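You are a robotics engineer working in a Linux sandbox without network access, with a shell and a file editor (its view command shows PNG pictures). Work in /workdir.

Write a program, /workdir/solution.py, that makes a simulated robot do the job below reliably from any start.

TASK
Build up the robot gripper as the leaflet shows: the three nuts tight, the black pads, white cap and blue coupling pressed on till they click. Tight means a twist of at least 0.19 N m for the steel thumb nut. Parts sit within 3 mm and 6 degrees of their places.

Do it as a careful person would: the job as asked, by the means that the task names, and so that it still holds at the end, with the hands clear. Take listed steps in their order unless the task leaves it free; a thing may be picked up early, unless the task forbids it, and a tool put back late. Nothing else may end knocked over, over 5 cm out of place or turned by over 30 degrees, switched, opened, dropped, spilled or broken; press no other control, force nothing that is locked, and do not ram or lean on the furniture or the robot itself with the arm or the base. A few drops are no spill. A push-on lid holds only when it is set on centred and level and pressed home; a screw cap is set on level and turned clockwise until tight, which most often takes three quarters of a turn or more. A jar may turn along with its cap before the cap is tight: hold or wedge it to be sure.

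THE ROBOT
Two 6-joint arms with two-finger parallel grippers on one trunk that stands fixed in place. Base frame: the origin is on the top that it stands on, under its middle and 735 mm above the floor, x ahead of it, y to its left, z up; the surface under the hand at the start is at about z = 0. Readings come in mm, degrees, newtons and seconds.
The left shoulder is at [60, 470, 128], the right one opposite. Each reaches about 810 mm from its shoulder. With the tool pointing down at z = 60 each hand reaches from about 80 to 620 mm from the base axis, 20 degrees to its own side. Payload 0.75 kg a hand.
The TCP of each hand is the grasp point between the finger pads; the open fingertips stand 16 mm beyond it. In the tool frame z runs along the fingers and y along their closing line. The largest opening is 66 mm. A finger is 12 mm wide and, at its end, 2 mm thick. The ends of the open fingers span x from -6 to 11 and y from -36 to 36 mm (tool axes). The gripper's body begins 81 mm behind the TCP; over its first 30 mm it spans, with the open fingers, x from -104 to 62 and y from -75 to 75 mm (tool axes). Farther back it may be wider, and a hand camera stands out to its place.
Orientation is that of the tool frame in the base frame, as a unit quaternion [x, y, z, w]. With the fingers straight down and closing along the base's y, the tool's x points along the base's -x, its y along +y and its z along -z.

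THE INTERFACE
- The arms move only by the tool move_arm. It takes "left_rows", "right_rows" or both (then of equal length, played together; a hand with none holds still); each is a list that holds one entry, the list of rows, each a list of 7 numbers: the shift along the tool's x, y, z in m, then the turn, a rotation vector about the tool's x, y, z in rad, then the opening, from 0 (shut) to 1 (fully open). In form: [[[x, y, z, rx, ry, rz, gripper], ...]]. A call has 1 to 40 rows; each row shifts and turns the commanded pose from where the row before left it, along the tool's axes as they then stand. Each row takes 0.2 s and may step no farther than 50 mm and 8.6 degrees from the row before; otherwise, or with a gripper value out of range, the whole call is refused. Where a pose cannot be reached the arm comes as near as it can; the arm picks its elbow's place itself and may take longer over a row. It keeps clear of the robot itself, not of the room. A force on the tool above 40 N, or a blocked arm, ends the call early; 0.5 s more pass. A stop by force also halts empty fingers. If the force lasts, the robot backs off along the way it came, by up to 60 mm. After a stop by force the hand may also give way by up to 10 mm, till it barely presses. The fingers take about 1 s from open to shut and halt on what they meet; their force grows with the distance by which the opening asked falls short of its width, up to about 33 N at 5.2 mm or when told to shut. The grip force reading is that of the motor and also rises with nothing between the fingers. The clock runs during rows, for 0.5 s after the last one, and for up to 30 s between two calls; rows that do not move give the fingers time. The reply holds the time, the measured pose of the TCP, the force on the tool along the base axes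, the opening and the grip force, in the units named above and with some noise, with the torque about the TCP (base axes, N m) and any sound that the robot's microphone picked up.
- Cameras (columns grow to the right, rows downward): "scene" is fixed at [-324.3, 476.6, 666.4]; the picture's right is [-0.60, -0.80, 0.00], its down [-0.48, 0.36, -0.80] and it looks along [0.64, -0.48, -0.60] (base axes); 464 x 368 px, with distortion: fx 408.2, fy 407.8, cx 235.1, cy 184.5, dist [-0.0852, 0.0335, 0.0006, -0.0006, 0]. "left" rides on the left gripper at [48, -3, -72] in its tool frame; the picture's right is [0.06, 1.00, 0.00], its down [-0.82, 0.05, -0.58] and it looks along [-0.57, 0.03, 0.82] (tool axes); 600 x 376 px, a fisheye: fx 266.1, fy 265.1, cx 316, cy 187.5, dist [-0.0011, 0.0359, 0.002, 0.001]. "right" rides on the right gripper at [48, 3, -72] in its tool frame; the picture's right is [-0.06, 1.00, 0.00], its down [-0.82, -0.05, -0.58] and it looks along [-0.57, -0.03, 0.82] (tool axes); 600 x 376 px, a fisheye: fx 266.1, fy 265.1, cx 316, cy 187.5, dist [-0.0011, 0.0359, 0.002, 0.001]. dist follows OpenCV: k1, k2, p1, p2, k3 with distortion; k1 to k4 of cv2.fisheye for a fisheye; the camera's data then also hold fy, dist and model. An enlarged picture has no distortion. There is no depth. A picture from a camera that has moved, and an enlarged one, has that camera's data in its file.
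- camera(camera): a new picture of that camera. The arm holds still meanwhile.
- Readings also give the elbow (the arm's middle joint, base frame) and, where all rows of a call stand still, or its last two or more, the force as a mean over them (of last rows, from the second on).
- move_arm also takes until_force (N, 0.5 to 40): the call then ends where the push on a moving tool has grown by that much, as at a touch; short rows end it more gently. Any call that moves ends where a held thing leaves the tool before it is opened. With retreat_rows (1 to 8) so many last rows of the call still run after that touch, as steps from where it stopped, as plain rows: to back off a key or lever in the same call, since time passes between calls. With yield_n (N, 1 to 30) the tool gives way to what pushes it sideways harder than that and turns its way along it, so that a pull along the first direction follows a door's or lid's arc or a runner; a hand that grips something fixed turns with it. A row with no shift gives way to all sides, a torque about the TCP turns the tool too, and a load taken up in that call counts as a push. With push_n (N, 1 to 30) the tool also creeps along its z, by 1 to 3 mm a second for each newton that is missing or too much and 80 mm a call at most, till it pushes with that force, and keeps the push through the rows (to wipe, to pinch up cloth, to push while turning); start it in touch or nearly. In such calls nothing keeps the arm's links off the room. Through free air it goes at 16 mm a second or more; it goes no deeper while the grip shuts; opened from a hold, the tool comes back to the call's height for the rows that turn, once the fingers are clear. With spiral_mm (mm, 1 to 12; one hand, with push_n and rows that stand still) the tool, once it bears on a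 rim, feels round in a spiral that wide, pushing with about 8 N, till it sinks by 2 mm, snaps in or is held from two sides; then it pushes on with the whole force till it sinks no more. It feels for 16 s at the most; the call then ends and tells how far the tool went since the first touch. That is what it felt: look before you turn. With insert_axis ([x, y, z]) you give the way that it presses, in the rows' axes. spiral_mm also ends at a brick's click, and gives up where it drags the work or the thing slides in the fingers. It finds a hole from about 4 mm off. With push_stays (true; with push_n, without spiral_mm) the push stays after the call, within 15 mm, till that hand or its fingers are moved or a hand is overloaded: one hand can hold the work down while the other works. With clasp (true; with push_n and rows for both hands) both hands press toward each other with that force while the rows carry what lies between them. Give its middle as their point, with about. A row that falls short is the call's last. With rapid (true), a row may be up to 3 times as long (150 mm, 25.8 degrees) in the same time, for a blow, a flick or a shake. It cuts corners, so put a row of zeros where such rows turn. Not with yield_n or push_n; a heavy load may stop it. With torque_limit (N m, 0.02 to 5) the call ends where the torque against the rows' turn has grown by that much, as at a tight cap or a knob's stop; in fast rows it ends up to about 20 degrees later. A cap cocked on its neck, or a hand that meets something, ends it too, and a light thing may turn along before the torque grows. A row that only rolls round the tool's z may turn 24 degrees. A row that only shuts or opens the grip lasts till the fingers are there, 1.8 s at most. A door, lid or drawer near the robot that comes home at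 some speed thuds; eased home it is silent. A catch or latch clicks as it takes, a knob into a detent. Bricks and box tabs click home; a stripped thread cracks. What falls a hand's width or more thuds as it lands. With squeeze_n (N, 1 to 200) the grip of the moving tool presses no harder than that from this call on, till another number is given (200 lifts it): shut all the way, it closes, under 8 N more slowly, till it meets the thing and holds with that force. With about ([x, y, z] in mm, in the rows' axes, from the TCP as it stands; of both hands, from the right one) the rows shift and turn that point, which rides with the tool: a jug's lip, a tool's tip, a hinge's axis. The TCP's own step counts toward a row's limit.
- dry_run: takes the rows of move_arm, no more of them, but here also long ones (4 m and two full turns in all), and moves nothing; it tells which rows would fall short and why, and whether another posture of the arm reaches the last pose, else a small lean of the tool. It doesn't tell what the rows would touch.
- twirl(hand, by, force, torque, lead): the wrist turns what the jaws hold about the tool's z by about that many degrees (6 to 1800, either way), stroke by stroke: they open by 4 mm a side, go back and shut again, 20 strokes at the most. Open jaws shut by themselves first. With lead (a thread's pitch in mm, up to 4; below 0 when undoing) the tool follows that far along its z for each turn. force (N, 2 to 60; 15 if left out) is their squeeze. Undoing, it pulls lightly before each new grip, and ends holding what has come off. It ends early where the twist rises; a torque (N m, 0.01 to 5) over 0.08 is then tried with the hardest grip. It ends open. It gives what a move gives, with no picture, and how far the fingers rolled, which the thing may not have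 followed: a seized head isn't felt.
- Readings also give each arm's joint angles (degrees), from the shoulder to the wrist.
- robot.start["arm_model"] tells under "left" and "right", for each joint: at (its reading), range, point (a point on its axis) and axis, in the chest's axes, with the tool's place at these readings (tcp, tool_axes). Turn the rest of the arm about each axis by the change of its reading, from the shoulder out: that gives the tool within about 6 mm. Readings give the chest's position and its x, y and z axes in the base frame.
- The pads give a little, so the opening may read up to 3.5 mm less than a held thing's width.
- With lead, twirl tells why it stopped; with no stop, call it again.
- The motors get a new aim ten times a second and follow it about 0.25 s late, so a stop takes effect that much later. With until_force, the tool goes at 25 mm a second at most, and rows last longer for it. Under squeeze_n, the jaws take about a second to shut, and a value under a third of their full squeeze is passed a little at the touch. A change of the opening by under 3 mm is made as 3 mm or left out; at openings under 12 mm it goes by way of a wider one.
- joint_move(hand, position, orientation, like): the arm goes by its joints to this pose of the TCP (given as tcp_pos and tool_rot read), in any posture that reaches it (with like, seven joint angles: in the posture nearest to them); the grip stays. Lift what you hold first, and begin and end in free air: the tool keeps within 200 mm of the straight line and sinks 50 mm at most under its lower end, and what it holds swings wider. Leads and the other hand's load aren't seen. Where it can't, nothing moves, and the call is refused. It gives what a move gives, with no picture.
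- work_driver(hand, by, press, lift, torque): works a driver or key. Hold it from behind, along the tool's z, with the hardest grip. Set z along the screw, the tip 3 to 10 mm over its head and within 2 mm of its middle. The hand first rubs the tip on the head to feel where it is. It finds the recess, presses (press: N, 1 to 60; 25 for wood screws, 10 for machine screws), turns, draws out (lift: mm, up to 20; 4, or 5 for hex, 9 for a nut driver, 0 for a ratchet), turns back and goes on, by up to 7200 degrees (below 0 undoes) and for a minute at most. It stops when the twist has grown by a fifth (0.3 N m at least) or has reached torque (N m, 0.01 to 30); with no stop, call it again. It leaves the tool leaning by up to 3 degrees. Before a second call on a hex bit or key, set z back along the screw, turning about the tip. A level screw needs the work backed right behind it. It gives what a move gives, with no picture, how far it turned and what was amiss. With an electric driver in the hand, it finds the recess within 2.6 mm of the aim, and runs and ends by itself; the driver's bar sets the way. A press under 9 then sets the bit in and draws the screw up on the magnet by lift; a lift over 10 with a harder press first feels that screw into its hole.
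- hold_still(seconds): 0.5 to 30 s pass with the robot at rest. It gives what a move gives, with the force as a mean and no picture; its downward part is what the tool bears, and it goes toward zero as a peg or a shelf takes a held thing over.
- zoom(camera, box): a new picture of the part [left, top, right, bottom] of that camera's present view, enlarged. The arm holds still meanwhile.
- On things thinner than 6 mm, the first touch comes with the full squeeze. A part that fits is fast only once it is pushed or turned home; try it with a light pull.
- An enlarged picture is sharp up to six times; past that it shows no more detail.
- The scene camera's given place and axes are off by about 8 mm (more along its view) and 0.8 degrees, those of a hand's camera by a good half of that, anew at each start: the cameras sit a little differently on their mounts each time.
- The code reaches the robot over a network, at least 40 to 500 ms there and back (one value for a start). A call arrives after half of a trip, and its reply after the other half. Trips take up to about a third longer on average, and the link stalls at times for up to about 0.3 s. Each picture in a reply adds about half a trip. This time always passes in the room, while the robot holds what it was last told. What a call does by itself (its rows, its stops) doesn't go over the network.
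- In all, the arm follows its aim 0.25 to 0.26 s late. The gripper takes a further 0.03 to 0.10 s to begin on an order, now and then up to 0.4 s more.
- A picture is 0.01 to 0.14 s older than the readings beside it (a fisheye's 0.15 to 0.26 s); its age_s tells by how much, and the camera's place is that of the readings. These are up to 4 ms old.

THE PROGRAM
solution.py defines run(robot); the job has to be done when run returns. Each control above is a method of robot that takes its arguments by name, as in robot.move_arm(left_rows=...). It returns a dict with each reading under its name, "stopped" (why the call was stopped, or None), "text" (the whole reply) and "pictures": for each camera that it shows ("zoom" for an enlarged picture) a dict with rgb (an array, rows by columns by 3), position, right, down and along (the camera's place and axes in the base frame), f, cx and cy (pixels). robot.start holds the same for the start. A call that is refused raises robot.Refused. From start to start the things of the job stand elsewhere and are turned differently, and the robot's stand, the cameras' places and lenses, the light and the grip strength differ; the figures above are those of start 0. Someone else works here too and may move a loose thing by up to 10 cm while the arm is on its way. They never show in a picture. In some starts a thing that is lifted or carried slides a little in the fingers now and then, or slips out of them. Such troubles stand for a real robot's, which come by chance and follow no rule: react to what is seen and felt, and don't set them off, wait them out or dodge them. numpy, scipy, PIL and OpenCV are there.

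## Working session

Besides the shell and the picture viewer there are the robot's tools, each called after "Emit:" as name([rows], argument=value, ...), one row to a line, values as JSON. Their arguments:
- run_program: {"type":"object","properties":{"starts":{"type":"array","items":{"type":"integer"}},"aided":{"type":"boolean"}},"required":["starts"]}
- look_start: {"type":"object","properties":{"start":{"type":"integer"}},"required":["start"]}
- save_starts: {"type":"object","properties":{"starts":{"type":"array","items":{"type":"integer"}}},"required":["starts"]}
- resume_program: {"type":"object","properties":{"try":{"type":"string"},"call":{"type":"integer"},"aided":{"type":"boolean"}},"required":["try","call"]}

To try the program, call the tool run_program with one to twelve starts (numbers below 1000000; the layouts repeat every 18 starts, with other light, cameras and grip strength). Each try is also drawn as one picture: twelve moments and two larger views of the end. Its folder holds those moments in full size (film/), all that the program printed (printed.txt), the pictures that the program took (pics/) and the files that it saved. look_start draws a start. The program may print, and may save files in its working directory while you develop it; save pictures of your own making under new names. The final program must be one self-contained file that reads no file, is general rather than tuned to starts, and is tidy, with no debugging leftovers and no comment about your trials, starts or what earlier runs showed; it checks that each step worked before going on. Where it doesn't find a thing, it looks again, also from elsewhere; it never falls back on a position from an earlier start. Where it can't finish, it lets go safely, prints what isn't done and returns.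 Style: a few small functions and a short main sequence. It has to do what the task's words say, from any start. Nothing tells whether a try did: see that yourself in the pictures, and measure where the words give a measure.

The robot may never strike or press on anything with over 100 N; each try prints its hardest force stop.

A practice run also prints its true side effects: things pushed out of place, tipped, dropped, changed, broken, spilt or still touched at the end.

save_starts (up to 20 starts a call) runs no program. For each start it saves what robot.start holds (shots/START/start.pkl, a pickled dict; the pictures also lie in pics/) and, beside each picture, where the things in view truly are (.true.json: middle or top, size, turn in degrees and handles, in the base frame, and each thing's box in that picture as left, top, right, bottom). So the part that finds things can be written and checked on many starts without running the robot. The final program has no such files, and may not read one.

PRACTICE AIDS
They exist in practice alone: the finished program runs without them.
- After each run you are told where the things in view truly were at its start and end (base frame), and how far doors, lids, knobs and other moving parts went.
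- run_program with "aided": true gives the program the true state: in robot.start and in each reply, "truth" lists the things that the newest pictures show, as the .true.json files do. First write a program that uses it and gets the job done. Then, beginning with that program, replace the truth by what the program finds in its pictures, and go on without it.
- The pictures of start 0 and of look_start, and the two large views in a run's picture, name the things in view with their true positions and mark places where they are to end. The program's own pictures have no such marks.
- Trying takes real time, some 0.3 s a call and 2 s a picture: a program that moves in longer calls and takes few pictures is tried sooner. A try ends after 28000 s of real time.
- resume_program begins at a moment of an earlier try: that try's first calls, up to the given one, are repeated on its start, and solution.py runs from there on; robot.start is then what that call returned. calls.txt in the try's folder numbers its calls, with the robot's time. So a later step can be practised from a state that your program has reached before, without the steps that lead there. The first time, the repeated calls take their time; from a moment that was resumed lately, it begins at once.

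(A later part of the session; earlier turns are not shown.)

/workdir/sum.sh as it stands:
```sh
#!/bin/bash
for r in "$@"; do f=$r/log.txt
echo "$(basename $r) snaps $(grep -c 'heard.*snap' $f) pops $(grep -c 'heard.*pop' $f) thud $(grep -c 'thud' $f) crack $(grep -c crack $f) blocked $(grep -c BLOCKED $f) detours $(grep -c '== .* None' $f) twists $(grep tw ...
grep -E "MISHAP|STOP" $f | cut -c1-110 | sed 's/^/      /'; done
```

Emit:
run_program(starts=[108,109,110,111,112,113,114,115,116,135,121,122])

```text
start 108: the program ran to its end; ended at 2077 s after 1069 calls; force stops 0; side effects: none; picture: runs/046_start108/film.png
truly, at the start (base frame, mm): base jaw middle [220.0, 97.0, 24.0], turned 54.0 degrees; brass dowel middle [421.0, 1.0, 11.0], turned -7.0 degrees; gripper finger middle [338.0, 81.0, 8.0], turned 155.0 degrees; base jaw middle [118.0, 67.0, 24.0], turned 112.0 degrees; brass dowel middle [414.0, -269.0, 11.0], turned 69.0 degrees; gripper finger middle [134.0, 195.0, 8.0], turned 8.0 degrees; base jaw middle [123.0, 291.0, 24.0], turned 121.0 degrees; brass dowel middle [401.0, -82.0, 11.0], turned -19.0 degrees; gripper finger middle [289.0, 229.0, 8.0], turned -119.0 degrees; ejector spring middle [406.0, 132.0, 13.0], turned 19.0 degrees; ejector star middle [482.0, 225.0, 4.0], turned 20.0 degrees; steel thumb nut middle [342.0, -416.0, 8.0], turned 156.0 degrees; grip pad middle [432.0, -189.0, 8.0], turned 59.0 degrees; steel thumb nut middle [448.0, -361.0, 8.0], turned 74.0 degrees; grip pad middle [351.0, -350.0, 8.0], turned -129.0 degrees; steel thumb nut middle [343.0, -165.0, 8.0], turned 56.0 degrees
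truly, at the end (base frame, mm): base jaw middle [258.0, -67.0, 70.0], turned -121.0 degrees; brass dowel middle [328.0, -20.0, 66.0], turned 69.0 degrees; gripper finger middle [262.0, -62.0, 73.0], turned -120.0 degrees; base jaw middle [258.0, 27.0, 70.0], turned 121.0 degrees; brass dowel middle [264.0, -58.0, 66.0], turned 99.0 degrees; gripper finger middle [333.0, -21.0, 73.0], turned -1.0 degrees; base jaw middle [339.0, -20.0, 70.0], turned -1.0 degrees; brass dowel middle [264.0, 17.0, 66.0], turned 38.0 degrees; gripper finger middle [262.0, 20.0, 73.0], turned 120.0 degrees; ejector spring middle [285.0, -21.0, 71.0], turned 156.0 degrees; ejector star middle [277.0, -20.0, 88.0], turned -90.0 degrees; steel thumb nut middle [252.0, 37.0, 85.0], turned -175.0 degrees; grip pad middle [312.0, -20.0, 91.0], turned -30.0 degrees; steel thumb nut middle [252.0, -77.0, 85.0], turned 112.0 degrees; grip pad middle [272.0, 2.0, 91.0], turned -52.0 degrees; steel thumb nut middle [351.0, -20.0, 85.0], turned 55.0 degrees
Setback with a blue coupling: the part lies the other way round
The gripper is built up.

start 109: the program ran to its end; ended at 2152 s after 1088 calls; force stops 0; side effects: none; picture: runs/046_start109/film.png
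truly, at the start (base frame, mm): base jaw middle [374.0, 138.0, 24.0], turned 76.0 degrees; brass dowel middle [416.0, -14.0, 11.0], turned 96.0 degrees; gripper finger middle [328.0, 225.0, 8.0], turned 81.0 degrees; base jaw middle [195.0, 94.0, 24.0], turned -116.0 degrees; brass dowel middle [290.0, 85.0, 11.0], turned -114.0 degrees; gripper finger middle [221.0, 199.0, 8.0], turned 132.0 degrees; base jaw middle [79.0, 256.0, 24.0], turned 28.0 degrees; brass dowel middle [260.0, -126.0, 11.0], turned 5.0 degrees; gripper finger middle [168.0, 299.0, 8.0], turned 1.0 degrees; ejector spring middle [354.0, 46.0, 13.0], turned -131.0 degrees; ejector star middle [429.0, 311.0, 4.0], turned -175.0 degrees; steel thumb nut middle [475.0, -195.0, 8.0], turned 110.0 degrees; grip pad middle [358.0, -191.0, 8.0], turned 89.0 degrees; steel thumb nut middle [449.0, -309.0, 8.0], turned -88.0 degrees; grip pad middle [199.0, -336.0, 8.0], turned 120.0 degrees; steel thumb nut middle [183.0, -70.0, 8.0], turned 154.0 degrees
truly, at the end (base frame, mm): base jaw middle [258.0, 26.0, 70.0], turned 120.0 degrees; brass dowel middle [328.0, -20.0, 66.0], turned 83.0 degrees; gripper finger middle [262.0, 21.0, 73.0], turned 120.0 degrees; base jaw middle [339.0, -20.0, 70.0], turned 0.0 degrees; brass dowel middle [264.0, 17.0, 66.0], turned 112.0 degrees; gripper finger middle [331.0, -20.0, 73.0], turned 0.0 degrees; base jaw middle [258.0, -67.0, 70.0], turned -120.0 degrees; brass dowel middle [264.0, -57.0, 66.0], turned -16.0 degrees; gripper finger middle [261.0, -61.0, 73.0], turned -120.0 degrees; ejector spring middle [284.0, -20.0, 71.0], turned -129.0 degrees; ejector star middle [289.0, -13.0, 88.0], turned 150.0 degrees; steel thumb nut middle [351.0,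 -20.0, 85.0], turned 96.0 degrees; grip pad middle [272.0, 2.0, 91.0], turned 151.0 degrees; steel thumb nut middle [252.0, 37.0, 85.0], turned -43.0 degrees; grip pad middle [310.0, -20.0, 91.0], turned -31.0 degrees; steel thumb nut middle [252.0, -77.0, 85.0], turned -11.0 degrees
Setback with a base jaw: stopped in row 35 (left hand): the held thing left the tool; the commanded pose is now the measured one
The gripper is built up.

start 110: the program ran to its end; ended at 2037 s after 1081 calls; force stops 0; side effects: none; picture: runs/046_start110/film.png
truly, at the start (base frame, mm): base jaw middle [117.0, -180.0, 24.0], turned 150.0 degrees; brass dowel middle [175.0, -256.0, 11.0], turned 19.0 degrees; gripper finger middle [399.0, 49.0, 8.0], turned -106.0 degrees; base jaw middle [155.0, -19.0, 24.0], turned -124.0 degrees; brass dowel middle [323.0, -151.0, 11.0], turned 109.0 degrees; gripper finger middle [171.0, -109.0, 8.0], turned 179.0 degrees; base jaw middle [165.0, 225.0, 24.0], turned 161.0 degrees; brass dowel middle [404.0, -359.0, 11.0], turned 76.0 degrees; gripper finger middle [480.0, 293.0, 8.0], turned -109.0 degrees; ejector spring middle [373.0, -25.0, 13.0], turned -98.0 degrees; ejector star middle [364.0, 242.0, 4.0], turned 131.0 degrees; steel thumb nut middle [369.0, -303.0, 8.0], turned -85.0 degrees; grip pad middle [324.0, 99.0, 8.0], turned -146.0 degrees; steel thumb nut middle [438.0, -268.0, 8.0], turned 176.0 degrees; grip pad middle [381.0, -238.0, 8.0], turned 89.0 degrees; steel thumb nut middle [328.0, -384.0, 8.0], turned 148.0 degrees
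truly, at the end (base frame, mm): base jaw middle [339.0, -20.0, 70.0], turned 0.0 degrees; brass dowel middle [263.0, -57.0, 66.0], turned 20.0 degrees; gripper finger middle [261.0, 21.0, 73.0], turned 119.0 degrees; base jaw middle [258.0, -67.0, 70.0], turned -120.0 degrees; brass dowel middle [328.0, -20.0, 66.0], turned 79.0 degrees; gripper finger middle [332.0, -20.0, 73.0], turned 1.0 degrees; base jaw middle [258.0, 27.0, 70.0], turned 120.0 degrees; brass dowel middle [263.0, 17.0, 66.0], turned 166.0 degrees; gripper finger middle [261.0, -61.0, 73.0], turned -120.0 degrees; ejector spring middle [286.0, -20.0, 71.0], turned -73.0 degrees; ejector star middle [289.0, -27.0, 88.0], turned 30.0 degrees; steel thumb nut middle [252.0, -77.0, 85.0], turned -72.0 degrees; grip pad middle [311.0, -20.0, 91.0], turned -178.0 degrees; steel thumb nut middle [351.0, -20.0, 85.0], turned -166.0 degrees; grip pad middle [271.0, 2.0, 91.0], turned 156.0 degrees; steel thumb nut middle [252.0, 37.0, 85.0], turned -168.0 degrees
The gripper is built up.

start 111: the program ran to its end; ended at 2436 s after 1083 calls; force stops 0; side effects: none; picture: runs/046_start111/film.png
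truly, at the start (base frame, mm): base jaw middle [441.0, 113.0, 24.0], turned -62.0 degrees; brass dowel middle [455.0, -151.0, 11.0], turned -41.0 degrees; gripper finger middle [88.0, -123.0, 8.0], turned 17.0 degrees; base jaw middle [87.0, 160.0, 24.0], turned -94.0 degrees; brass dowel middle [341.0, -342.0, 11.0], turned 128.0 degrees; gripper finger middle [200.0, 139.0, 8.0], turned 70.0 degrees; base jaw middle [317.0, 247.0, 24.0], turned -124.0 degrees; brass dowel middle [240.0, -130.0, 11.0], turned 117.0 degrees; gripper finger middle [352.0, 173.0, 8.0], turned -86.0 degrees; ejector spring middle [289.0, -361.0, 13.0], turned 48.0 degrees; ejector star middle [392.0, -104.0, 4.0], turned -105.0 degrees; steel thumb nut middle [167.0, 22.0, 8.0], turned -153.0 degrees; grip pad middle [444.0, -363.0, 8.0], turned 129.0 degrees; steel thumb nut middle [333.0, -225.0, 8.0], turned -179.0 degrees; grip pad middle [474.0, -310.0, 8.0], turned -112.0 degrees; steel thumb nut middle [443.0, -210.0, 8.0], turned 44.0 degrees
truly, at the end (base frame, mm): base jaw middle [339.0, -20.0, 70.0], turned -1.0 degrees; brass dowel middle [328.0, -20.0, 66.0], turned -67.0 degrees; gripper finger middle [332.0, -20.0, 73.0], turned -1.0 degrees; base jaw middle [258.0, -67.0, 70.0], turned -121.0 degrees; brass dowel middle [263.0, 17.0, 66.0], turned -157.0 degrees; gripper finger middle [261.0, -61.0, 73.0], turned -121.0 degrees; base jaw middle [258.0, 26.0, 70.0], turned 120.0 degrees; brass dowel middle [264.0, -57.0, 66.0], turned 118.0 degrees; gripper finger middle [261.0, 20.0, 73.0], turned 118.0 degrees; ejector spring middle [284.0, -21.0, 71.0], turned 82.0 degrees; ejector star middle [277.0, -20.0, 88.0], turned -90.0 degrees; steel thumb nut middle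 [351.0, -20.0, 85.0], turned 171.0 degrees; grip pad middle [311.0, -19.0, 91.0], turned -30.0 degrees; steel thumb nut middle [252.0, 37.0, 85.0], turned -145.0 degrees; grip pad middle [272.0, -43.0, 91.0], turned -175.0 degrees; steel thumb nut middle [252.0, -77.0, 85.0], turned 51.0 degrees
Setback with a thumb nut: the part does not show under the fingers
The gripper is built up.

start 112: the program ran to its end; ended at 2775 s after 1315 calls; force stops 0; side effects: none; picture: runs/046_start112/film.png
truly, at the start (base frame, mm): base jaw middle [382.0, -40.0, 24.0], turned 63.0 degrees; brass dowel middle [399.0, -261.0, 11.0], turned -153.0 degrees; gripper finger middle [380.0, -132.0, 8.0], turned 21.0 degrees; base jaw middle [159.0, 97.0, 24.0], turned -41.0 degrees; brass dowel middle [284.0, -359.0, 11.0], turned 117.0 degrees; gripper finger middle [273.0, 240.0, 8.0], turned -91.0 degrees; base jaw middle [339.0, 228.0, 24.0], turned -23.0 degrees; brass dowel middle [189.0, -325.0, 11.0], turned 39.0 degrees; gripper finger middle [427.0, 147.0, 8.0], turned 100.0 degrees; ejector spring middle [348.0, -197.0, 13.0], turned 88.0 degrees; ejector star middle [318.0, 138.0, 4.0], turned -12.0 degrees; steel thumb nut middle [446.0, -151.0, 8.0], turned 96.0 degrees; grip pad middle [443.0, -63.0, 8.0], turned -27.0 degrees; steel thumb nut middle [259.0, -115.0, 8.0], turned -28.0 degrees; grip pad middle [439.0, 8.0, 8.0], turned 155.0 degrees; steel thumb nut middle [154.0, -253.0, 8.0], turned 0.0 degrees
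truly, at the end (base frame, mm): base jaw middle [258.0, -67.0, 70.0], turned -119.0 degrees; brass dowel middle [263.0, -57.0, 66.0], turned -127.0 degrees; gripper finger middle [332.0, -20.0, 73.0], turned -1.0 degrees; base jaw middle [258.0, 27.0, 70.0], turned 121.0 degrees; brass dowel middle [263.0, 17.0, 66.0], turned -171.0 degrees; gripper finger middle [261.0, -61.0, 73.0], turned -120.0 degrees; base jaw middle [339.0, -20.0, 70.0], turned 0.0 degrees; brass dowel middle [328.0, -20.0, 66.0], turned 6.0 degrees; gripper finger middle [261.0, 21.0, 73.0], turned 121.0 degrees; ejector spring middle [286.0, -21.0, 71.0], turned -168.0 degrees; ejector star middle [277.0, -20.0, 88.0], turned -90.0 degrees; steel thumb nut middle [351.0, -20.0, 85.0], turned 92.0 degrees; grip pad middle [272.0, 3.0, 91.0], turned 138.0 degrees; steel thumb nut middle [252.0, 37.0, 85.0], turned -15.0 degrees; grip pad middle [271.0, -43.0, 91.0], turned -150.0 degrees; steel thumb nut middle [252.0, -77.0, 85.0], turned -18.0 degrees
Setback with a blue coupling: stopped in row 31 (left hand): the held thing left the tool; the commanded pose is now the measured one
The gripper is built up.

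start 113: the program ran to its end; ended at 2320 s after 1137 calls; force stops 0; side effects: none; picture: runs/046_start113/film.png
truly, at the start (base frame, mm): base jaw middle [142.0, 28.0, 24.0], turned 176.0 degrees; brass dowel middle [384.0, -291.0, 11.0], turned 96.0 degrees; gripper finger middle [92.0, 180.0, 8.0], turned -68.0 degrees; base jaw middle [369.0, 75.0, 24.0], turned 7.0 degrees; brass dowel middle [428.0, -84.0, 11.0], turned 178.0 degrees; gripper finger middle [305.0, 195.0, 8.0], turned -176.0 degrees; base jaw middle [361.0, 254.0, 24.0], turned -34.0 degrees; brass dowel middle [184.0, -128.0, 11.0], turned -149.0 degrees; gripper finger middle [263.0, 271.0, 8.0], turned 163.0 degrees; ejector spring middle [224.0, 139.0, 13.0], turned 137.0 degrees; ejector star middle [397.0, 153.0, 4.0], turned 3.0 degrees; steel thumb nut middle [110.0, -331.0, 8.0], turned -62.0 degrees; grip pad middle [190.0, -227.0, 8.0], turned -150.0 degrees; steel thumb nut middle [419.0, -37.0, 8.0], turned -50.0 degrees; grip pad middle [367.0, -190.0, 8.0], turned -18.0 degrees; steel thumb nut middle [333.0, -345.0, 8.0], turned 157.0 degrees
truly, at the end (base frame, mm): base jaw middle [258.0, 26.0, 70.0], turned 120.0 degrees; brass dowel middle [263.0, 17.0, 66.0], turned 170.0 degrees; gripper finger middle [262.0, -61.0, 73.0], turned -121.0 degrees; base jaw middle [258.0, -67.0, 70.0], turned -121.0 degrees; brass dowel middle [264.0, -57.0, 66.0], turned -164.0 degrees; gripper finger middle [261.0, 20.0, 73.0], turned 120.0 degrees; base jaw middle [339.0, -20.0, 70.0], turned -1.0 degrees; brass dowel middle [328.0, -20.0, 66.0], turned 153.0 degrees; gripper finger middle [333.0, -20.0, 73.0], turned -1.0 degrees; ejector spring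 middle [285.0, -20.0, 71.0], turned 142.0 degrees; ejector star middle [277.0, -20.0, 88.0], turned -91.0 degrees; steel thumb nut middle [252.0, -77.0, 85.0], turned -93.0 degrees; grip pad middle [272.0, -43.0, 91.0], turned -161.0 degrees; steel thumb nut middle [252.0, 37.0, 85.0], turned -21.0 degrees; grip pad middle [312.0, -19.0, 91.0], turned -33.0 degrees; steel thumb nut middle [351.0, -20.0, 85.0], turned 172.0 degrees
The gripper is built up.

start 114: the program ran to its end; ended at 2135 s after 1019 calls; force stops 0; side effects: none; picture: runs/046_start114/film.png
truly, at the start (base frame, mm): base jaw middle [200.0, 237.0, 24.0], turned 10.0 degrees; brass dowel middle [426.0, 6.0, 11.0], turned 93.0 degrees; gripper finger middle [375.0, 58.0, 8.0], turned 42.0 degrees; base jaw middle [431.0, 141.0, 24.0], turned 122.0 degrees; brass dowel middle [109.0, -257.0, 11.0], turned -109.0 degrees; gripper finger middle [135.0, 121.0, 8.0], turned 6.0 degrees; base jaw middle [309.0, 171.0, 24.0], turned -132.0 degrees; brass dowel middle [373.0, -226.0, 11.0], turned -117.0 degrees; gripper finger middle [363.0, 314.0, 8.0], turned -122.0 degrees; ejector spring middle [331.0, -368.0, 13.0], turned -176.0 degrees; ejector star middle [476.0, 286.0, 4.0], turned -70.0 degrees; steel thumb nut middle [150.0, -64.0, 8.0], turned 160.0 degrees; grip pad middle [250.0, -129.0, 8.0], turned 97.0 degrees; steel thumb nut middle [378.0, -88.0, 8.0], turned 121.0 degrees; grip pad middle [159.0, 54.0, 8.0], turned -174.0 degrees; steel thumb nut middle [223.0, 72.0, 8.0], turned -38.0 degrees
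truly, at the end (base frame, mm): base jaw middle [258.0, -67.0, 70.0], turned -121.0 degrees; brass dowel middle [328.0, -20.0, 66.0], turned 169.0 degrees; gripper finger middle [332.0, -20.0, 73.0], turned 0.0 degrees; base jaw middle [258.0, 27.0, 70.0], turned 121.0 degrees; brass dowel middle [264.0, 17.0, 66.0], turned -82.0 degrees; gripper finger middle [262.0, 21.0, 73.0], turned 120.0 degrees; base jaw middle [339.0, -20.0, 70.0], turned 0.0 degrees; brass dowel middle [264.0, -58.0, 66.0], turned -101.0 degrees; gripper finger middle [262.0, -62.0, 73.0], turned -120.0 degrees; ejector spring middle [285.0, -20.0, 71.0], turned -133.0 degrees; ejector star middle [289.0, -13.0, 88.0], turned 150.0 degrees; steel thumb nut middle [351.0, -20.0, 85.0], turned 131.0 degrees; grip pad middle [273.0, -43.0, 91.0], turned -153.0 degrees; steel thumb nut middle [252.0, -77.0, 85.0], turned 179.0 degrees; grip pad middle [311.0, -20.0, 91.0], turned 60.0 degrees; steel thumb nut middle [252.0, 37.0, 85.0], turned 82.0 degrees
Setback with a red finger: the fingers have not closed on the part
The gripper is built up.

start 115: the program ran to its end; ended at 2363 s after 1032 calls; force stops 0; side effects: none; picture: runs/046_start115/film.png
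truly, at the start (base frame, mm): base jaw middle [220.0, 282.0, 24.0], turned -111.0 degrees; brass dowel middle [470.0, -246.0, 11.0], turned -72.0 degrees; gripper finger middle [410.0, 84.0, 8.0], turned 16.0 degrees; base jaw middle [434.0, -30.0, 24.0], turned -9.0 degrees; brass dowel middle [372.0, 36.0, 11.0], turned -176.0 degrees; gripper finger middle [116.0, 85.0, 8.0], turned 170.0 degrees; base jaw middle [147.0, -13.0, 24.0], turned 114.0 degrees; brass dowel middle [508.0, -277.0, 11.0], turned 112.0 degrees; gripper finger middle [69.0, 165.0, 8.0], turned -178.0 degrees; ejector spring middle [385.0, -174.0, 13.0], turned 60.0 degrees; ejector star middle [243.0, 180.0, 4.0], turned 159.0 degrees; steel thumb nut middle [395.0, -299.0, 8.0], turned 106.0 degrees; grip pad middle [453.0, -291.0, 8.0], turned 135.0 degrees; steel thumb nut middle [233.0, -379.0, 8.0], turned -65.0 degrees; grip pad middle [449.0, -134.0, 8.0], turned 91.0 degrees; steel thumb nut middle [140.0, -86.0, 8.0], turned -43.0 degrees
truly, at the end (base frame, mm): base jaw middle [339.0, -20.0, 70.0], turned -1.0 degrees; brass dowel middle [263.0, 17.0, 66.0], turned 30.0 degrees; gripper finger middle [333.0, -20.0, 73.0], turned -1.0 degrees; base jaw middle [258.0, -67.0, 70.0], turned -121.0 degrees; brass dowel middle [328.0, -20.0, 66.0], turned -68.0 degrees; gripper finger middle [261.0, 20.0, 73.0], turned 119.0 degrees; base jaw middle [258.0, 26.0, 70.0], turned 120.0 degrees; brass dowel middle [264.0, -58.0, 66.0], turned 157.0 degrees; gripper finger middle [262.0, -62.0, 73.0], turned -121.0 degrees; ejector spring middle [284.0, -20.0, 71.0], turned 100.0 degrees; ejector star middle [289.0, -27.0, 88.0], turned 30.0 degrees; steel thumb nut middle [252.0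, -77.0, 85.0], turned 117.0 degrees; grip pad middle [312.0, -20.0, 91.0], turned -175.0 degrees; steel thumb nut middle [252.0, 37.0, 85.0], turned -36.0 degrees; grip pad middle [272.0, 2.0, 91.0], turned 151.0 degrees; steel thumb nut middle [351.0, -20.0, 85.0], turned -75.0 degrees
The gripper is built up.

start 116: the program ran to its end; ended at 2108 s after 1038 calls; force stops 0; side effects: none; picture: runs/046_start116/film.png
truly, at the start (base frame, mm): base jaw middle [347.0, -129.0, 24.0], turned -129.0 degrees; brass dowel middle [184.0, -21.0, 11.0], turned 36.0 degrees; gripper finger middle [307.0, 315.0, 8.0], turned -138.0 degrees; base jaw middle [125.0, -1.0, 24.0], turned -144.0 degrees; brass dowel middle [142.0, -314.0, 11.0], turned -178.0 degrees; gripper finger middle [417.0, 295.0, 8.0], turned 46.0 degrees; base jaw middle [337.0, 105.0, 24.0], turned -69.0 degrees; brass dowel middle [347.0, -182.0, 11.0], turned -29.0 degrees; gripper finger middle [188.0, 180.0, 8.0], turned 64.0 degrees; ejector spring middle [126.0, -109.0, 13.0], turned -45.0 degrees; ejector star middle [424.0, 192.0, 4.0], turned -57.0 degrees; steel thumb nut middle [412.0, -225.0, 8.0], turned -42.0 degrees; grip pad middle [277.0, 77.0, 8.0], turned 34.0 degrees; steel thumb nut middle [307.0, -440.0, 8.0], turned 71.0 degrees; grip pad middle [344.0, -301.0, 8.0], turned -171.0 degrees; steel thumb nut middle [417.0, -22.0, 8.0], turned -156.0 degrees
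truly, at the end (base frame, mm): base jaw middle [258.0, 26.0, 70.0], turned 120.0 degrees; brass dowel middle [264.0, 17.0, 66.0], turned 153.0 degrees; gripper finger middle [332.0, -20.0, 73.0], turned 0.0 degrees; base jaw middle [258.0, -67.0, 70.0], turned -120.0 degrees; brass dowel middle [328.0, -20.0, 66.0], turned 136.0 degrees; gripper finger middle [262.0, 20.0, 73.0], turned 119.0 degrees; base jaw middle [339.0, -20.0, 70.0], turned 0.0 degrees; brass dowel middle [263.0, -57.0, 66.0], turned -15.0 degrees; gripper finger middle [261.0, -61.0, 73.0], turned -120.0 degrees; ejector spring middle [284.0, -21.0, 71.0], turned -60.0 degrees; ejector star middle [277.0, -20.0, 88.0], turned -90.0 degrees; steel thumb nut middle [351.0, -20.0, 85.0], turned -30.0 degrees; grip pad middle [272.0, -43.0, 91.0], turned -110.0 degrees; steel thumb nut middle [252.0, 37.0, 85.0], turned 132.0 degrees; grip pad middle [311.0, -20.0, 91.0], turned -28.0 degrees; steel thumb nut middle [252.0, -77.0, 85.0], turned 69.0 degrees
Setback with a base jaw: stopped in row 5 (right hand): the held thing left the tool; the commanded pose is now the measured one
The gripper is built up.

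start 135: the program ran to its end; ended at 2411 s after 1175 calls; force stops 0; side effects: none; picture: runs/046_start135/film.png
truly, at the start (base frame, mm): base jaw middle [423.0, 244.0, 24.0], turned 108.0 degrees; brass dowel middle [397.0, -15.0, 11.0], turned -93.0 degrees; gripper finger middle [145.0, -54.0, 8.0], turned 85.0 degrees; base jaw middle [368.0, 144.0, 24.0], turned 127.0 degrees; brass dowel middle [284.0, -422.0, 11.0], turned -172.0 degrees; gripper finger middle [201.0, -120.0, 8.0], turned 172.0 degrees; base jaw middle [316.0, 291.0, 24.0], turned -89.0 degrees; brass dowel middle [382.0, -296.0, 11.0], turned -128.0 degrees; gripper finger middle [428.0, 88.0, 8.0], turned 84.0 degrees; ejector spring middle [342.0, -278.0, 13.0], turned 128.0 degrees; ejector star middle [249.0, 130.0, 4.0], turned 95.0 degrees; steel thumb nut middle [158.0, -263.0, 8.0], turned 4.0 degrees; grip pad middle [330.0, -393.0, 8.0], turned 61.0 degrees; steel thumb nut middle [171.0, -411.0, 8.0], turned -80.0 degrees; grip pad middle [347.0, 75.0, 8.0], turned -11.0 degrees; steel thumb nut middle [446.0, -290.0, 8.0], turned -161.0 degrees
truly, at the end (base frame, mm): base jaw middle [339.0, -20.0, 70.0], turned 0.0 degrees; brass dowel middle [328.0, -20.0, 66.0], turned 90.0 degrees; gripper finger middle [333.0, -21.0, 73.0], turned -1.0 degrees; base jaw middle [258.0, 26.0, 70.0], turned 119.0 degrees; brass dowel middle [263.0, 17.0, 66.0], turned -83.0 degrees; gripper finger middle [261.0, -61.0, 73.0], turned -120.0 degrees; base jaw middle [258.0, -67.0, 70.0], turned -120.0 degrees; brass dowel middle [263.0, -57.0, 66.0], turned -103.0 degrees; gripper finger middle [261.0, 21.0, 73.0], turned 119.0 degrees; ejector spring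 middle [284.0, -21.0, 71.0], turned 163.0 degrees; ejector star middle [289.0, -27.0, 88.0], turned 31.0 degrees; steel thumb nut middle [252.0, -77.0, 85.0], turned -11.0 degrees; grip pad middle [312.0, -20.0, 91.0], turned 179.0 degrees; steel thumb nut middle [252.0, 37.0, 85.0], turned 175.0 degrees; grip pad middle [272.0, -43.0, 91.0], turned -157.0 degrees; steel thumb nut middle [351.0, -20.0, 85.0], turned -148.0 degrees
The gripper is built up.

start 121: the program ran to its end; ended at 4753 s after 2043 calls; force stops 0; side effects: none; picture: runs/046_start121/film.png
truly, at the start (base frame, mm): base jaw middle [56.0, 77.0, 24.0], turned 175.0 degrees; brass dowel middle [425.0, -283.0, 11.0], turned 95.0 degrees; gripper finger middle [188.0, 312.0, 8.0], turned -166.0 degrees; base jaw middle [313.0, 141.0, 24.0], turned 158.0 degrees; brass dowel middle [178.0, 64.0, 11.0], turned -31.0 degrees; gripper finger middle [297.0, 73.0, 8.0], turned 19.0 degrees; base jaw middle [438.0, 128.0, 24.0], turned -94.0 degrees; brass dowel middle [149.0, -279.0, 11.0], turned 10.0 degrees; gripper finger middle [407.0, 19.0, 8.0], turned -160.0 degrees; ejector spring middle [325.0, -423.0, 13.0], turned -91.0 degrees; ejector star middle [458.0, 268.0, 4.0], turned 50.0 degrees; steel thumb nut middle [547.0, -309.0, 8.0], turned 80.0 degrees; grip pad middle [445.0, -214.0, 8.0], turned -31.0 degrees; steel thumb nut middle [311.0, -127.0, 8.0], turned -111.0 degrees; grip pad middle [376.0, -400.0, 8.0], turned -106.0 degrees; steel thumb nut middle [406.0, -47.0, 8.0], turned -106.0 degrees
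truly, at the end (base frame, mm): base jaw middle [258.0, -67.0, 70.0], turned -121.0 degrees; brass dowel middle [264.0, -57.0, 66.0], turned 114.0 degrees; gripper finger middle [187.0, 126.0, 13.0], turned -57.0 degrees; base jaw middle [194.0, 122.0, 13.0], turned -57.0 degrees; brass dowel middle [260.0, 8.0, 56.0], turned -55.0 degrees; gripper finger middle [262.0, -61.0, 73.0], turned -120.0 degrees; base jaw middle [339.0, -20.0, 70.0], turned 0.0 degrees; brass dowel middle [328.0, -20.0, 66.0], turned -37.0 degrees; gripper finger middle [332.0, -21.0, 73.0], turned 1.0 degrees; ejector spring middle [286.0, -21.0, 71.0], turned -57.0 degrees; ejector star middle [278.0, -20.0, 88.0], turned -89.0 degrees; steel thumb nut middle [188.0, 103.0, 13.0], turned -57.0 degrees; grip pad middle [263.0, -17.0, 66.0], turned -56.0 degrees; steel thumb nut middle [252.0, -77.0, 85.0], turned 3.0 degrees; grip pad middle [273.0, -43.0, 91.0], turned -135.0 degrees; steel thumb nut middle [351.0, -20.0, 85.0], turned -73.0 degrees
Setback with a thumb nut: the part does not show under the fingers
Setback with a black pad: something holds the hand back
Setback with a black pad: something holds the hand back
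Setback with a black pad: something holds the hand back
Setback with a black pad: the part does not show in its seat
Setback with a black pad: the part does not show in its seat
Setback with a black pad: the part does not show in its seat
Setback with a black pad: the fingers have not closed on the part
Setback with a black pad: the part does not show under the fingers
Setback with a black pad: the part does not show under the fingers
Setback with a black pad: the part does not show under the fingers
Setback with a black pad: the part does not show under the fingers
Setback with a black pad: the part does not show under the fingers
Not done: black pad 1, black pad 2

start 122: the program ran to its end; ended at 2736 s after 1149 calls; force stops 0; side effects: none; picture: runs/046_start122/film.png
truly, at the start (base frame, mm): base jaw middle [182.0, -41.0, 24.0], turned -46.0 degrees; brass dowel middle [458.0, 13.0, 11.0], turned -7.0 degrees; gripper finger middle [336.0, 188.0, 8.0], turned 89.0 degrees; base jaw middle [193.0, 232.0, 24.0], turned -32.0 degrees; brass dowel middle [396.0, -180.0, 11.0], turned -140.0 degrees; gripper finger middle [188.0, 316.0, 8.0], turned -139.0 degrees; base jaw middle [237.0, 115.0, 24.0], turned 118.0 degrees; gripper finger middle [330.0, 115.0, 8.0], turned 11.0 degrees; ejector spring middle [478.0, -38.0, 13.0], turned 45.0 degrees; ejector star middle [436.0, 90.0, 4.0], turned -17.0 degrees; steel thumb nut middle [270.0, -376.0, 8.0], turned -120.0 degrees; grip pad middle [404.0, 69.0, 8.0], turned 34.0 degrees; steel thumb nut middle [164.0, -240.0, 8.0], turned 179.0 degrees; grip pad middle [168.0, 60.0, 8.0], turned 70.0 degrees; steel thumb nut middle [236.0, -122.0, 8.0], turned -34.0 degrees;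 grip pad middle [356.0, -106.0, 8.0], turned 47.0 degrees
truly, at the end (base frame, mm): base jaw middle [258.0, -67.0, 70.0], turned -120.0 degrees; brass dowel middle [328.0, -20.0, 66.0], turned -8.0 degrees; gripper finger middle [261.0, 20.0, 73.0], turned 118.0 degrees; base jaw middle [339.0, -20.0, 70.0], turned -1.0 degrees; brass dowel middle [263.0, 17.0, 66.0], turned -83.0 degrees; gripper finger middle [261.0, -61.0, 73.0], turned -120.0 degrees; base jaw middle [258.0, 27.0, 70.0], turned 119.0 degrees; brass dowel middle [263.0, -58.0, 66.0], turned 117.0 degrees; gripper finger middle [332.0, -20.0, 73.0], turned 0.0 degrees; ejector spring middle [284.0, -20.0, 71.0], turned 46.0 degrees; ejector star middle [289.0, -27.0, 88.0], turned 30.0 degrees; steel thumb nut middle [252.0, -77.0, 85.0], turned -104.0 degrees; grip pad middle [311.0, -19.0, 91.0], turned -50.0 degrees; steel thumb nut middle [351.0, -20.0, 85.0], turned 136.0 degrees; grip pad middle [272.0, -43.0, 91.0], turned 52.0 degrees; steel thumb nut middle [252.0, 37.0, 85.0], turned -37.0 degrees
Setback with a thumb nut: the part does not show under the fingers
The gripper is built up.
```

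```bash
cd /workdir; ./sum.sh runs/046_* 2>&1 | cut -c1-200 | tail -60
```

```text
046_start108 snaps 5 pops 0 thud 0 crack 0 blocked 3 detours 1 twists 0.3 0.21 0.39 0.3 
      [884] MISHAP the part lies the other way round 
046_start109 snaps 5 pops 0 thud 0 crack 0 blocked 1 detours 1 twists 0.3 0.3 0.32 
      [115] STOP move_arm stopped in row 35 (left hand): the held thing left the tool; the commanded pose is now the
      [115] MISHAP stopped in row 35 (left hand): the held thing left the tool; the commanded pose is now the measur
046_start110 snaps 5 pops 0 thud 0 crack 0 blocked 1 detours 1 twists 0.29 0.29 0.16 0.34 
046_start111 snaps 5 pops 0 thud 0 crack 0 blocked 2 detours 3 twists 0.29 0.28 0.26 0.29 0.27 0.27 
      [471] MISHAP the part does not show under the fingers 
046_start112 snaps 5 pops 0 thud 1 crack 0 blocked 2 detours 5 twists 0.32 0.3 0.33 
      [1012] STOP move_arm stopped in row 31 (left hand): the held thing left the tool; the commanded pose is now th
      [1012] MISHAP stopped in row 31 (left hand): the held thing left the tool; the commanded pose is now the measu
046_start113 snaps 5 pops 0 thud 0 crack 0 blocked 0 detours 4 twists 0.29 0.31 0.3 
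046_start114 snaps 5 pops 0 thud 0 crack 0 blocked 1 detours 0 twists 0.3 0.31 0.29 
      [255] MISHAP the fingers have not closed on the part 
046_start115 snaps 5 pops 0 thud 0 crack 0 blocked 2 detours 1 twists 0.3 0.3 0.3 
046_start116 snaps 5 pops 0 thud 0 crack 0 blocked 1 detours 2 twists 0.33 0.29 0.17 0.3 
      [81] STOP move_arm stopped in row 5 (right hand): the held thing left the tool; the commanded pose is now the 
      [81] MISHAP stopped in row 5 (right hand): the held thing left the tool; the commanded pose is now the measure
046_start121 snaps 3 pops 2 thud 0 crack 0 blocked 0 detours 10 twists 0.29 0.28 0.3 0.31 
      [710] MISHAP the part does not show under the fingers 
      [1082] MISHAP something holds the hand back 
      [1152] MISHAP something holds the hand back 
      [1227] MISHAP something holds the hand back 
      [1279] MISHAP the part does not show in its seat 
      [1365] MISHAP the part does not show in its seat 
      [1481] MISHAP the part does not show in its seat 
      [1634] MISHAP the fingers have not closed on the part 
      [1648] MISHAP the part does not show under the fingers 
      [1795] MISHAP the part does not show under the fingers 
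      [1809] MISHAP the part does not show under the fingers 
      [1888] MISHAP the part does not show under the fingers 
      [1968] MISHAP the part does not show under the fingers 
046_start122 snaps 5 pops 0 thud 0 crack 0 blocked 1 detours 2 twists 0.3 0.29 0.21 0.33 
      [354] MISHAP the part does not show under the fingers 
046_start135 snaps 5 pops 0 thud 0 crack 0 blocked 2 detours 3 twists 0.3 0.3 0.29 
```

```bash
cd /workdir; cat lx.sh; grep -n "holds the hand back\|== " runs/046_start121/printed.txt | cut -c1-200 | tail -50
```

```text
#!/bin/bash
# lx.sh RUN from to pattern width
awk -v a=$2 -v b=$3 -F'[][]' '$2>=a && $2<=b' runs/$1/log.txt | grep -E "${4:-==|MISHAP|stray|BLOCK}" | sed 's/np.float64//g; s/array//g; s/  */ /g; s/; the commanded pose.*//' | cut -c1-${5:-130}
2:Setback with a black pad: something holds the hand back
3:Setback with a black pad: something holds the hand back
4:Setback with a black pad: something holds the hand back
```

```bash
cd /workdir; ./lx.sh 046_start121 985 1160 "." 170 | head -120
```

```text
[986] reach [-0.04 1.86 -0.08] 0.28
[987] flipped 0.72 [60, 107, 107]
[987] closer 0.86 [-0.73 -0.47 -0.16 0.11 -0.02 0.2 ] z 0.2 up [-0. -0. 1.]
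[988] reach [ 0.18 1.78 -0.11] 0.47
[989] reach [ 0.14 0.11 -0.91] 0.35
[991] shut 15.0 of 16 31.2 off [ 0.3 -0.95 -0.37]
[993] held [(([-0.28, -0.01, -1.19, 0.02, 0.09, 0.04]), 0.84), (([-0.23, -0.01, -1.28, 0.03, 0.12, 0.05]), 0.84)]
[993] CHECKPOINT 14h t 2161.7 2185.4 cpu 200 mem 217 11:49:15
[995] reach [-0.32 -1.32 -0.4 ] 0.3
[996] held [(([ 0.04, -0. , -0.1 , -0. , 0.06, -0.01]), 0.88), (([ 0.04, -0. , -0.11, -0.01, 0.07, -0.01]), 0.88)]
[997] body [ 1.1 -0.73 -0.64 -0.29 0.04 -0.65] 0.78
[997] off [ 0.66 1.81 10.33 0.02 -0.27 -0.05]
[998] reach [ 0.64 -1.87 -1.16] 0.41
[999] reach [-0.5 1.3 -0.04] 0.36
[1000] reach [-0.74 -0.52 -0.75] 0.24
[1001] reach [-0.14 -0.33 0.69] 0.2
[1002] held [(([ 0.01, -0. , -0.02, -0.01, -0.01, -0.01]), 0.89), (([ 0.01, -0. , -0.02, -0.01, -0.01, -0.01]), 0.89)]
[1003] body [-0.65 0.6 -0.18 -0.03 -0.01 0.39] 0.78
[1003] off [-0.66 0.13 3.8 0.15 0.25 0.01]
[1004] lower 8.5 [-0.19 -0.11 9.41 0.1 -0.1 ] [-1.8, 1.0, 4.3] False
[1005] lower 2.5 [ 0.03 0.13 8.11 -0.02 -0.33] [-3.0, 0.1, 8.3] False
[1006] push [-0.67 0.36 8.33] 82.7 [-2.6, -0.3, 9.6] False
[1007] push [-0.87 0.06 10.11] 81.5 [-3.2, -0.8, 12.1] False
[1007] CHECKPOINT 14i t 2161.7 2216.2 cpu 202 mem 217 11:49:42
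[1008] push [-0.98 0.26 12.11] 80.4 [-4.0, -2.4, 15.5] False
[1009] push [-0.88 0.16 14.5 ] 79.8 [-4.7, -7.4, 17.3] False
[1010] push [-0.88 0.25 16.99] 79.3 [-5.3, -7.4, 19.7] False
[1011] TEXT heard: snap
[1011] push [-0.7 0.35 16.27] 75.6 [-5.2, -6.6, 19.8] True
[1015] body [ 0.08 -0.19 -0.24 0.04 -0.09 -0.12] 0.79
[1015] inspect [-0.09 -0.04 0.49 -0.19 0.3 0. ] 0.88 0.61 21
[1015] record spring [ 0.19 -0.83 0. 0. 0. -0. ] 0.73
[1015] record yellow star [ 0.13 -0.62 -0. 0. 0.02 -0.04] 0.9
[1015] record blue coupling [ 0.19 -0.1 0.02 -0.02 0.02 -0. ] 0.87
[1015] CHECKPOINT 15 t 2161.7 2227.5 cpu 203 mem 217 11:49:51
[1015] == white cap white cap right 0 [149.72 20.53 6.95]
[1017] patch 1017 [150. 21.] 296 white cap 0.8 1.0 ((0.99), 1.82, 1.0)
[1017] seen 0.92 [150.28 20.59 6.59] right cost 0 g0 w17 take 0 tilt 0 open 12 put 0 tilt 0 open 12
[1019] reach [0.36 1.1 3.32] 0.58
[1020] flipped 0.67 [40, 59, 59]
[1020] closer 0.73 [ 0.02 0.04 0.11 -0.01 -0.07 0. ] z -0.3 up [ 0. -0. 1.]
[1021] reach [-0.04 1.33 3.34] 0.55
[1022] reach [-0.93 -0.85 0.52] 0.39
[1023] reach [-0.67 0.1 -0.67] 0.18
[1025] shut 16.0 of 17 31.1 off [ 0.86 -0.1 0.65]
[1027] held [(([-0.25, -0.08, 0.02, 0.05, 0.16, -0.01]), 0.7), (([-0.3 , -0.08, 0.08, 0.13, 0.03, -0.01]), 0.71)]
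[1027] CHECKPOINT 15h t 2161.7 2254.5 cpu 206 mem 217 11:50:08
[1029] reach [-0.52 -1.33 3.75] 0.31
[1030] held [(([-0.04, -0. , 0.04, 0.12, -0.15, -0. ]), 0.75), (([-0.28, 0.01, 0.36, 0.15, -0.83, 0. ]), 0.77)]
[1031] body [-0.38 0.72 -0.15 -0.14 -0.18 0.13] 0.85
[1031] off [-1.89 -1.08 13.61 -0.02 -0.56 0.06]
[1032] reach [-0.46 -0.59 4.81] 0.39
[1033] reach [-0.65 0.4 0.81] 0.08
[1034] reach [ 0.67 0.53 -1.19] 0.23
[1035] reach [-0.55 -0.87 0.91] 0.13
[1036] reach [0.59 0.36 0.41] 0.24
[1037] held [(([-0.03, 0. , 0.03, 0.02, -0.13, -0. ]), 0.78), (([-0.27, 0.02, 0.35, 0.06, -0.79, 0. ]), 0.79)]
[1038] body [ 0.03 -0.18 -0.33 -0.12 -0.26 -0.03] 0.86
[1038] off [ 0.84 -0.27 4.06 0.27 -0.15 -0.01]
[1039] reach [-0.05 0.57 -1.14] 0.16
[1040] reach [-0.3 0.27 0.76] 0.07
[1041] body [-0.03 -0.32 -0.2 -0.13 -0.24 -0.05] 0.86
[1041] off [ 0.37 0.54 4.13 -0.05 0.05 0.02]
[1042] lower 6.4 [ 0.73 0.65 7.03 0. -0.09] [0.8, 1.2, 4.6] False
[1043] lower 0.5 [0.66 0.76 0.93 0.04 0.02] [-0.8, 2.6, 8.1] False
[1043] CHECKPOINT 15i t 2161.7 2285.8 cpu 208 mem 217 11:50:37
[1044] TEXT heard: snap
[1044] push [0.31 0.11 2.98] 113.3 [-0.1, 1.4, 10.4] True
[1048] body [ 0.1 0.58 -0.06 -0.13 -0.2 0.09] 0.86
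[1048] inspect [ 0.08 -0.2 -0.07 0.61 -0.15 -0. ] 0.83 0.92 20
[1048] record spring [ 0.1 -0.66 0. -0. 0. -0. ] 0.6
[1048] record yellow star [-0.17 -0.29 -0. 0. -0.02 -0.53] 0.91
[1048] record blue coupling [-0.2 0.15 0.01 -0.03 0.03 -0. ] 0.92
[1048] record white cap [ 0.02 -0.35 0. 0.01 0. -0. ] 0.83
[1048] CHECKPOINT 16 t 2161.7 2291.8 cpu 209 mem 217 11:50:43
[1048] == black pad black pad 1 right 77 [ 379.05 -397.19 8.12]
[1050] patch 1050 [ 380. -395.] 626 black pad 0.75 1.0 ((0.88), 0.35, 1.0)
[1050] seen 0.87 [ 378.98 -397.56 8.52] right cost 77 g0 w16.5 take 50 tilt 52 open 12 put 27 tilt 38 open 12
[1052] reach [-1.16 0.39 -1.15] 0.3
[1053] flipped 0.58 [29, 53, 55]
[1053] closer 0.84 [ 0.03 0.09 -1.33 0.15 -0.01 0.12] z 1.2 up [-0. 0. 1.]
[1054] reach [-0.61 0.38 -1.74] 0.45
[1056] shut 15.0 of 16.5 31.0 off [-1.85 -0.2 -0.65]
[1058] held [(([-0.17, -0.15, 0.66, 0.08, -0.78, 0.1 ]), 0.79), (([ 0.03, -0.19, 1.83, 0.25, 3.29, 0.26]), 0.43)]
[1058] CHECKPOINT 16h t 2161.7 2321.7 cpu 217 mem 217 11:51:08
[1060] reach [-2.62 -0.03 -0.73] 0.43
[1061] held [(([-0.14, 0.03, 0.17, -0.17, -0.3 , -0.14]), 0.77), (([ 1.44, 0.19, -1.66, -0.32, 1.55, -0.32]), 0.8)]
[1062] body [-0.56 -0.04 -0.02 0.06 -0.57 0.32] 0.84
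[1062] off [-1.47 -0.78 8.89 -0.28 0.19 0.3 ]
[1063] reach [-1.63 -0.64 -1.26] 0.21
[1064] reach [-2.77 -1.87 -3.19] 0.65
[1065] reach [-1.41 -3.12 -2.88] 0.88
[1066] reach [-1.93 -1.33 -3.07] 0.72
[1067] reach [-2.89 -1.73 -3.19] 0.94
[1068] reach [ 0.06 -2.06 -2.72] 0.33
[1069] held [(([-0. , -0.07, 0.04, 0.28, 0.1 , 0.24]), 0.81), (([ 1.62, -0.04, -2.22, 0.39, 0.82, 0.33]), 0.85)]
[1070] body [-0.23 -0.17 0.2 -0.31 0.04 -0.14] 0.87
[1070] off [ 0.91 -1.99 0.77 0.04 -0.49 -0.11]
[1071] reach [-2.26 -2.26 -2.84] 0.92
[1072] reach [-1.41 -2. -3.13] 0.91
[1073] reach [-1.83 -0.56 -1.47] 0.28
[1074] reach [-3.06 -3.92 -3.03] 1.24
[1075] reach [-1.48 -2.37 -3.08] 0.9
[1076] reach [-1.85 -0.93 -3.13] 0.39
[1077] body [ 0.11 0.22 0.61 -0.12 -0.41 0.03] 0.86
[1077] off [-1.03 -1.8 -0.23 -0.62 0.57 0.14]
[1078] reach [-1.49 -1.48 -3.61] 0.9
[1079] reach [-0.96 -1.4 -1.9 ] 0.17
[1080] reach [-2.1 -2.59 -3.75] 1.03
[1081] reach [-2.45 -1.44 -2.8 ] 0.64
[1082] MISHAP something holds the hand back 
[1085] held [(([-0.03, 0.12, 0.06, -0.06, 0.17, -0.07]), 0.85), (([ 1.39, 0.02, -1.18, 0.07, 2.87, 0.23]), 0.75)]
[1086] reach [-0.52 0.74 -1.52] 0.32
[1091] == black pad black pad 3 right 21 [413.21 -97.13 16.9 ]
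[1093] patch 1093 [ 402. -105.] 596 black pad 0.74 1.0 ((0.9), 0.42, 1.0)
[1093] patch 1093 [ 437. -203.] 224 black pad 0.81 0.44 ((0.8), 0.34, 1.0)
[1093] seen 0.86 [ 403.78 -103.56 8.62] right cost 93 g0 w16.5 take 23 tilt 30 open 12 put 70 tilt 60 open 12
[1095] reach [-0.13 1.16 -0.33] 0.25
[1096] flipped 0.49 [10, 71, 71]
[1096] closer 0.87 [-0.66 -0.95 0.06 -0.07 -0.11 -0.12] z 0.7 up [-0. 0. 1.]
```

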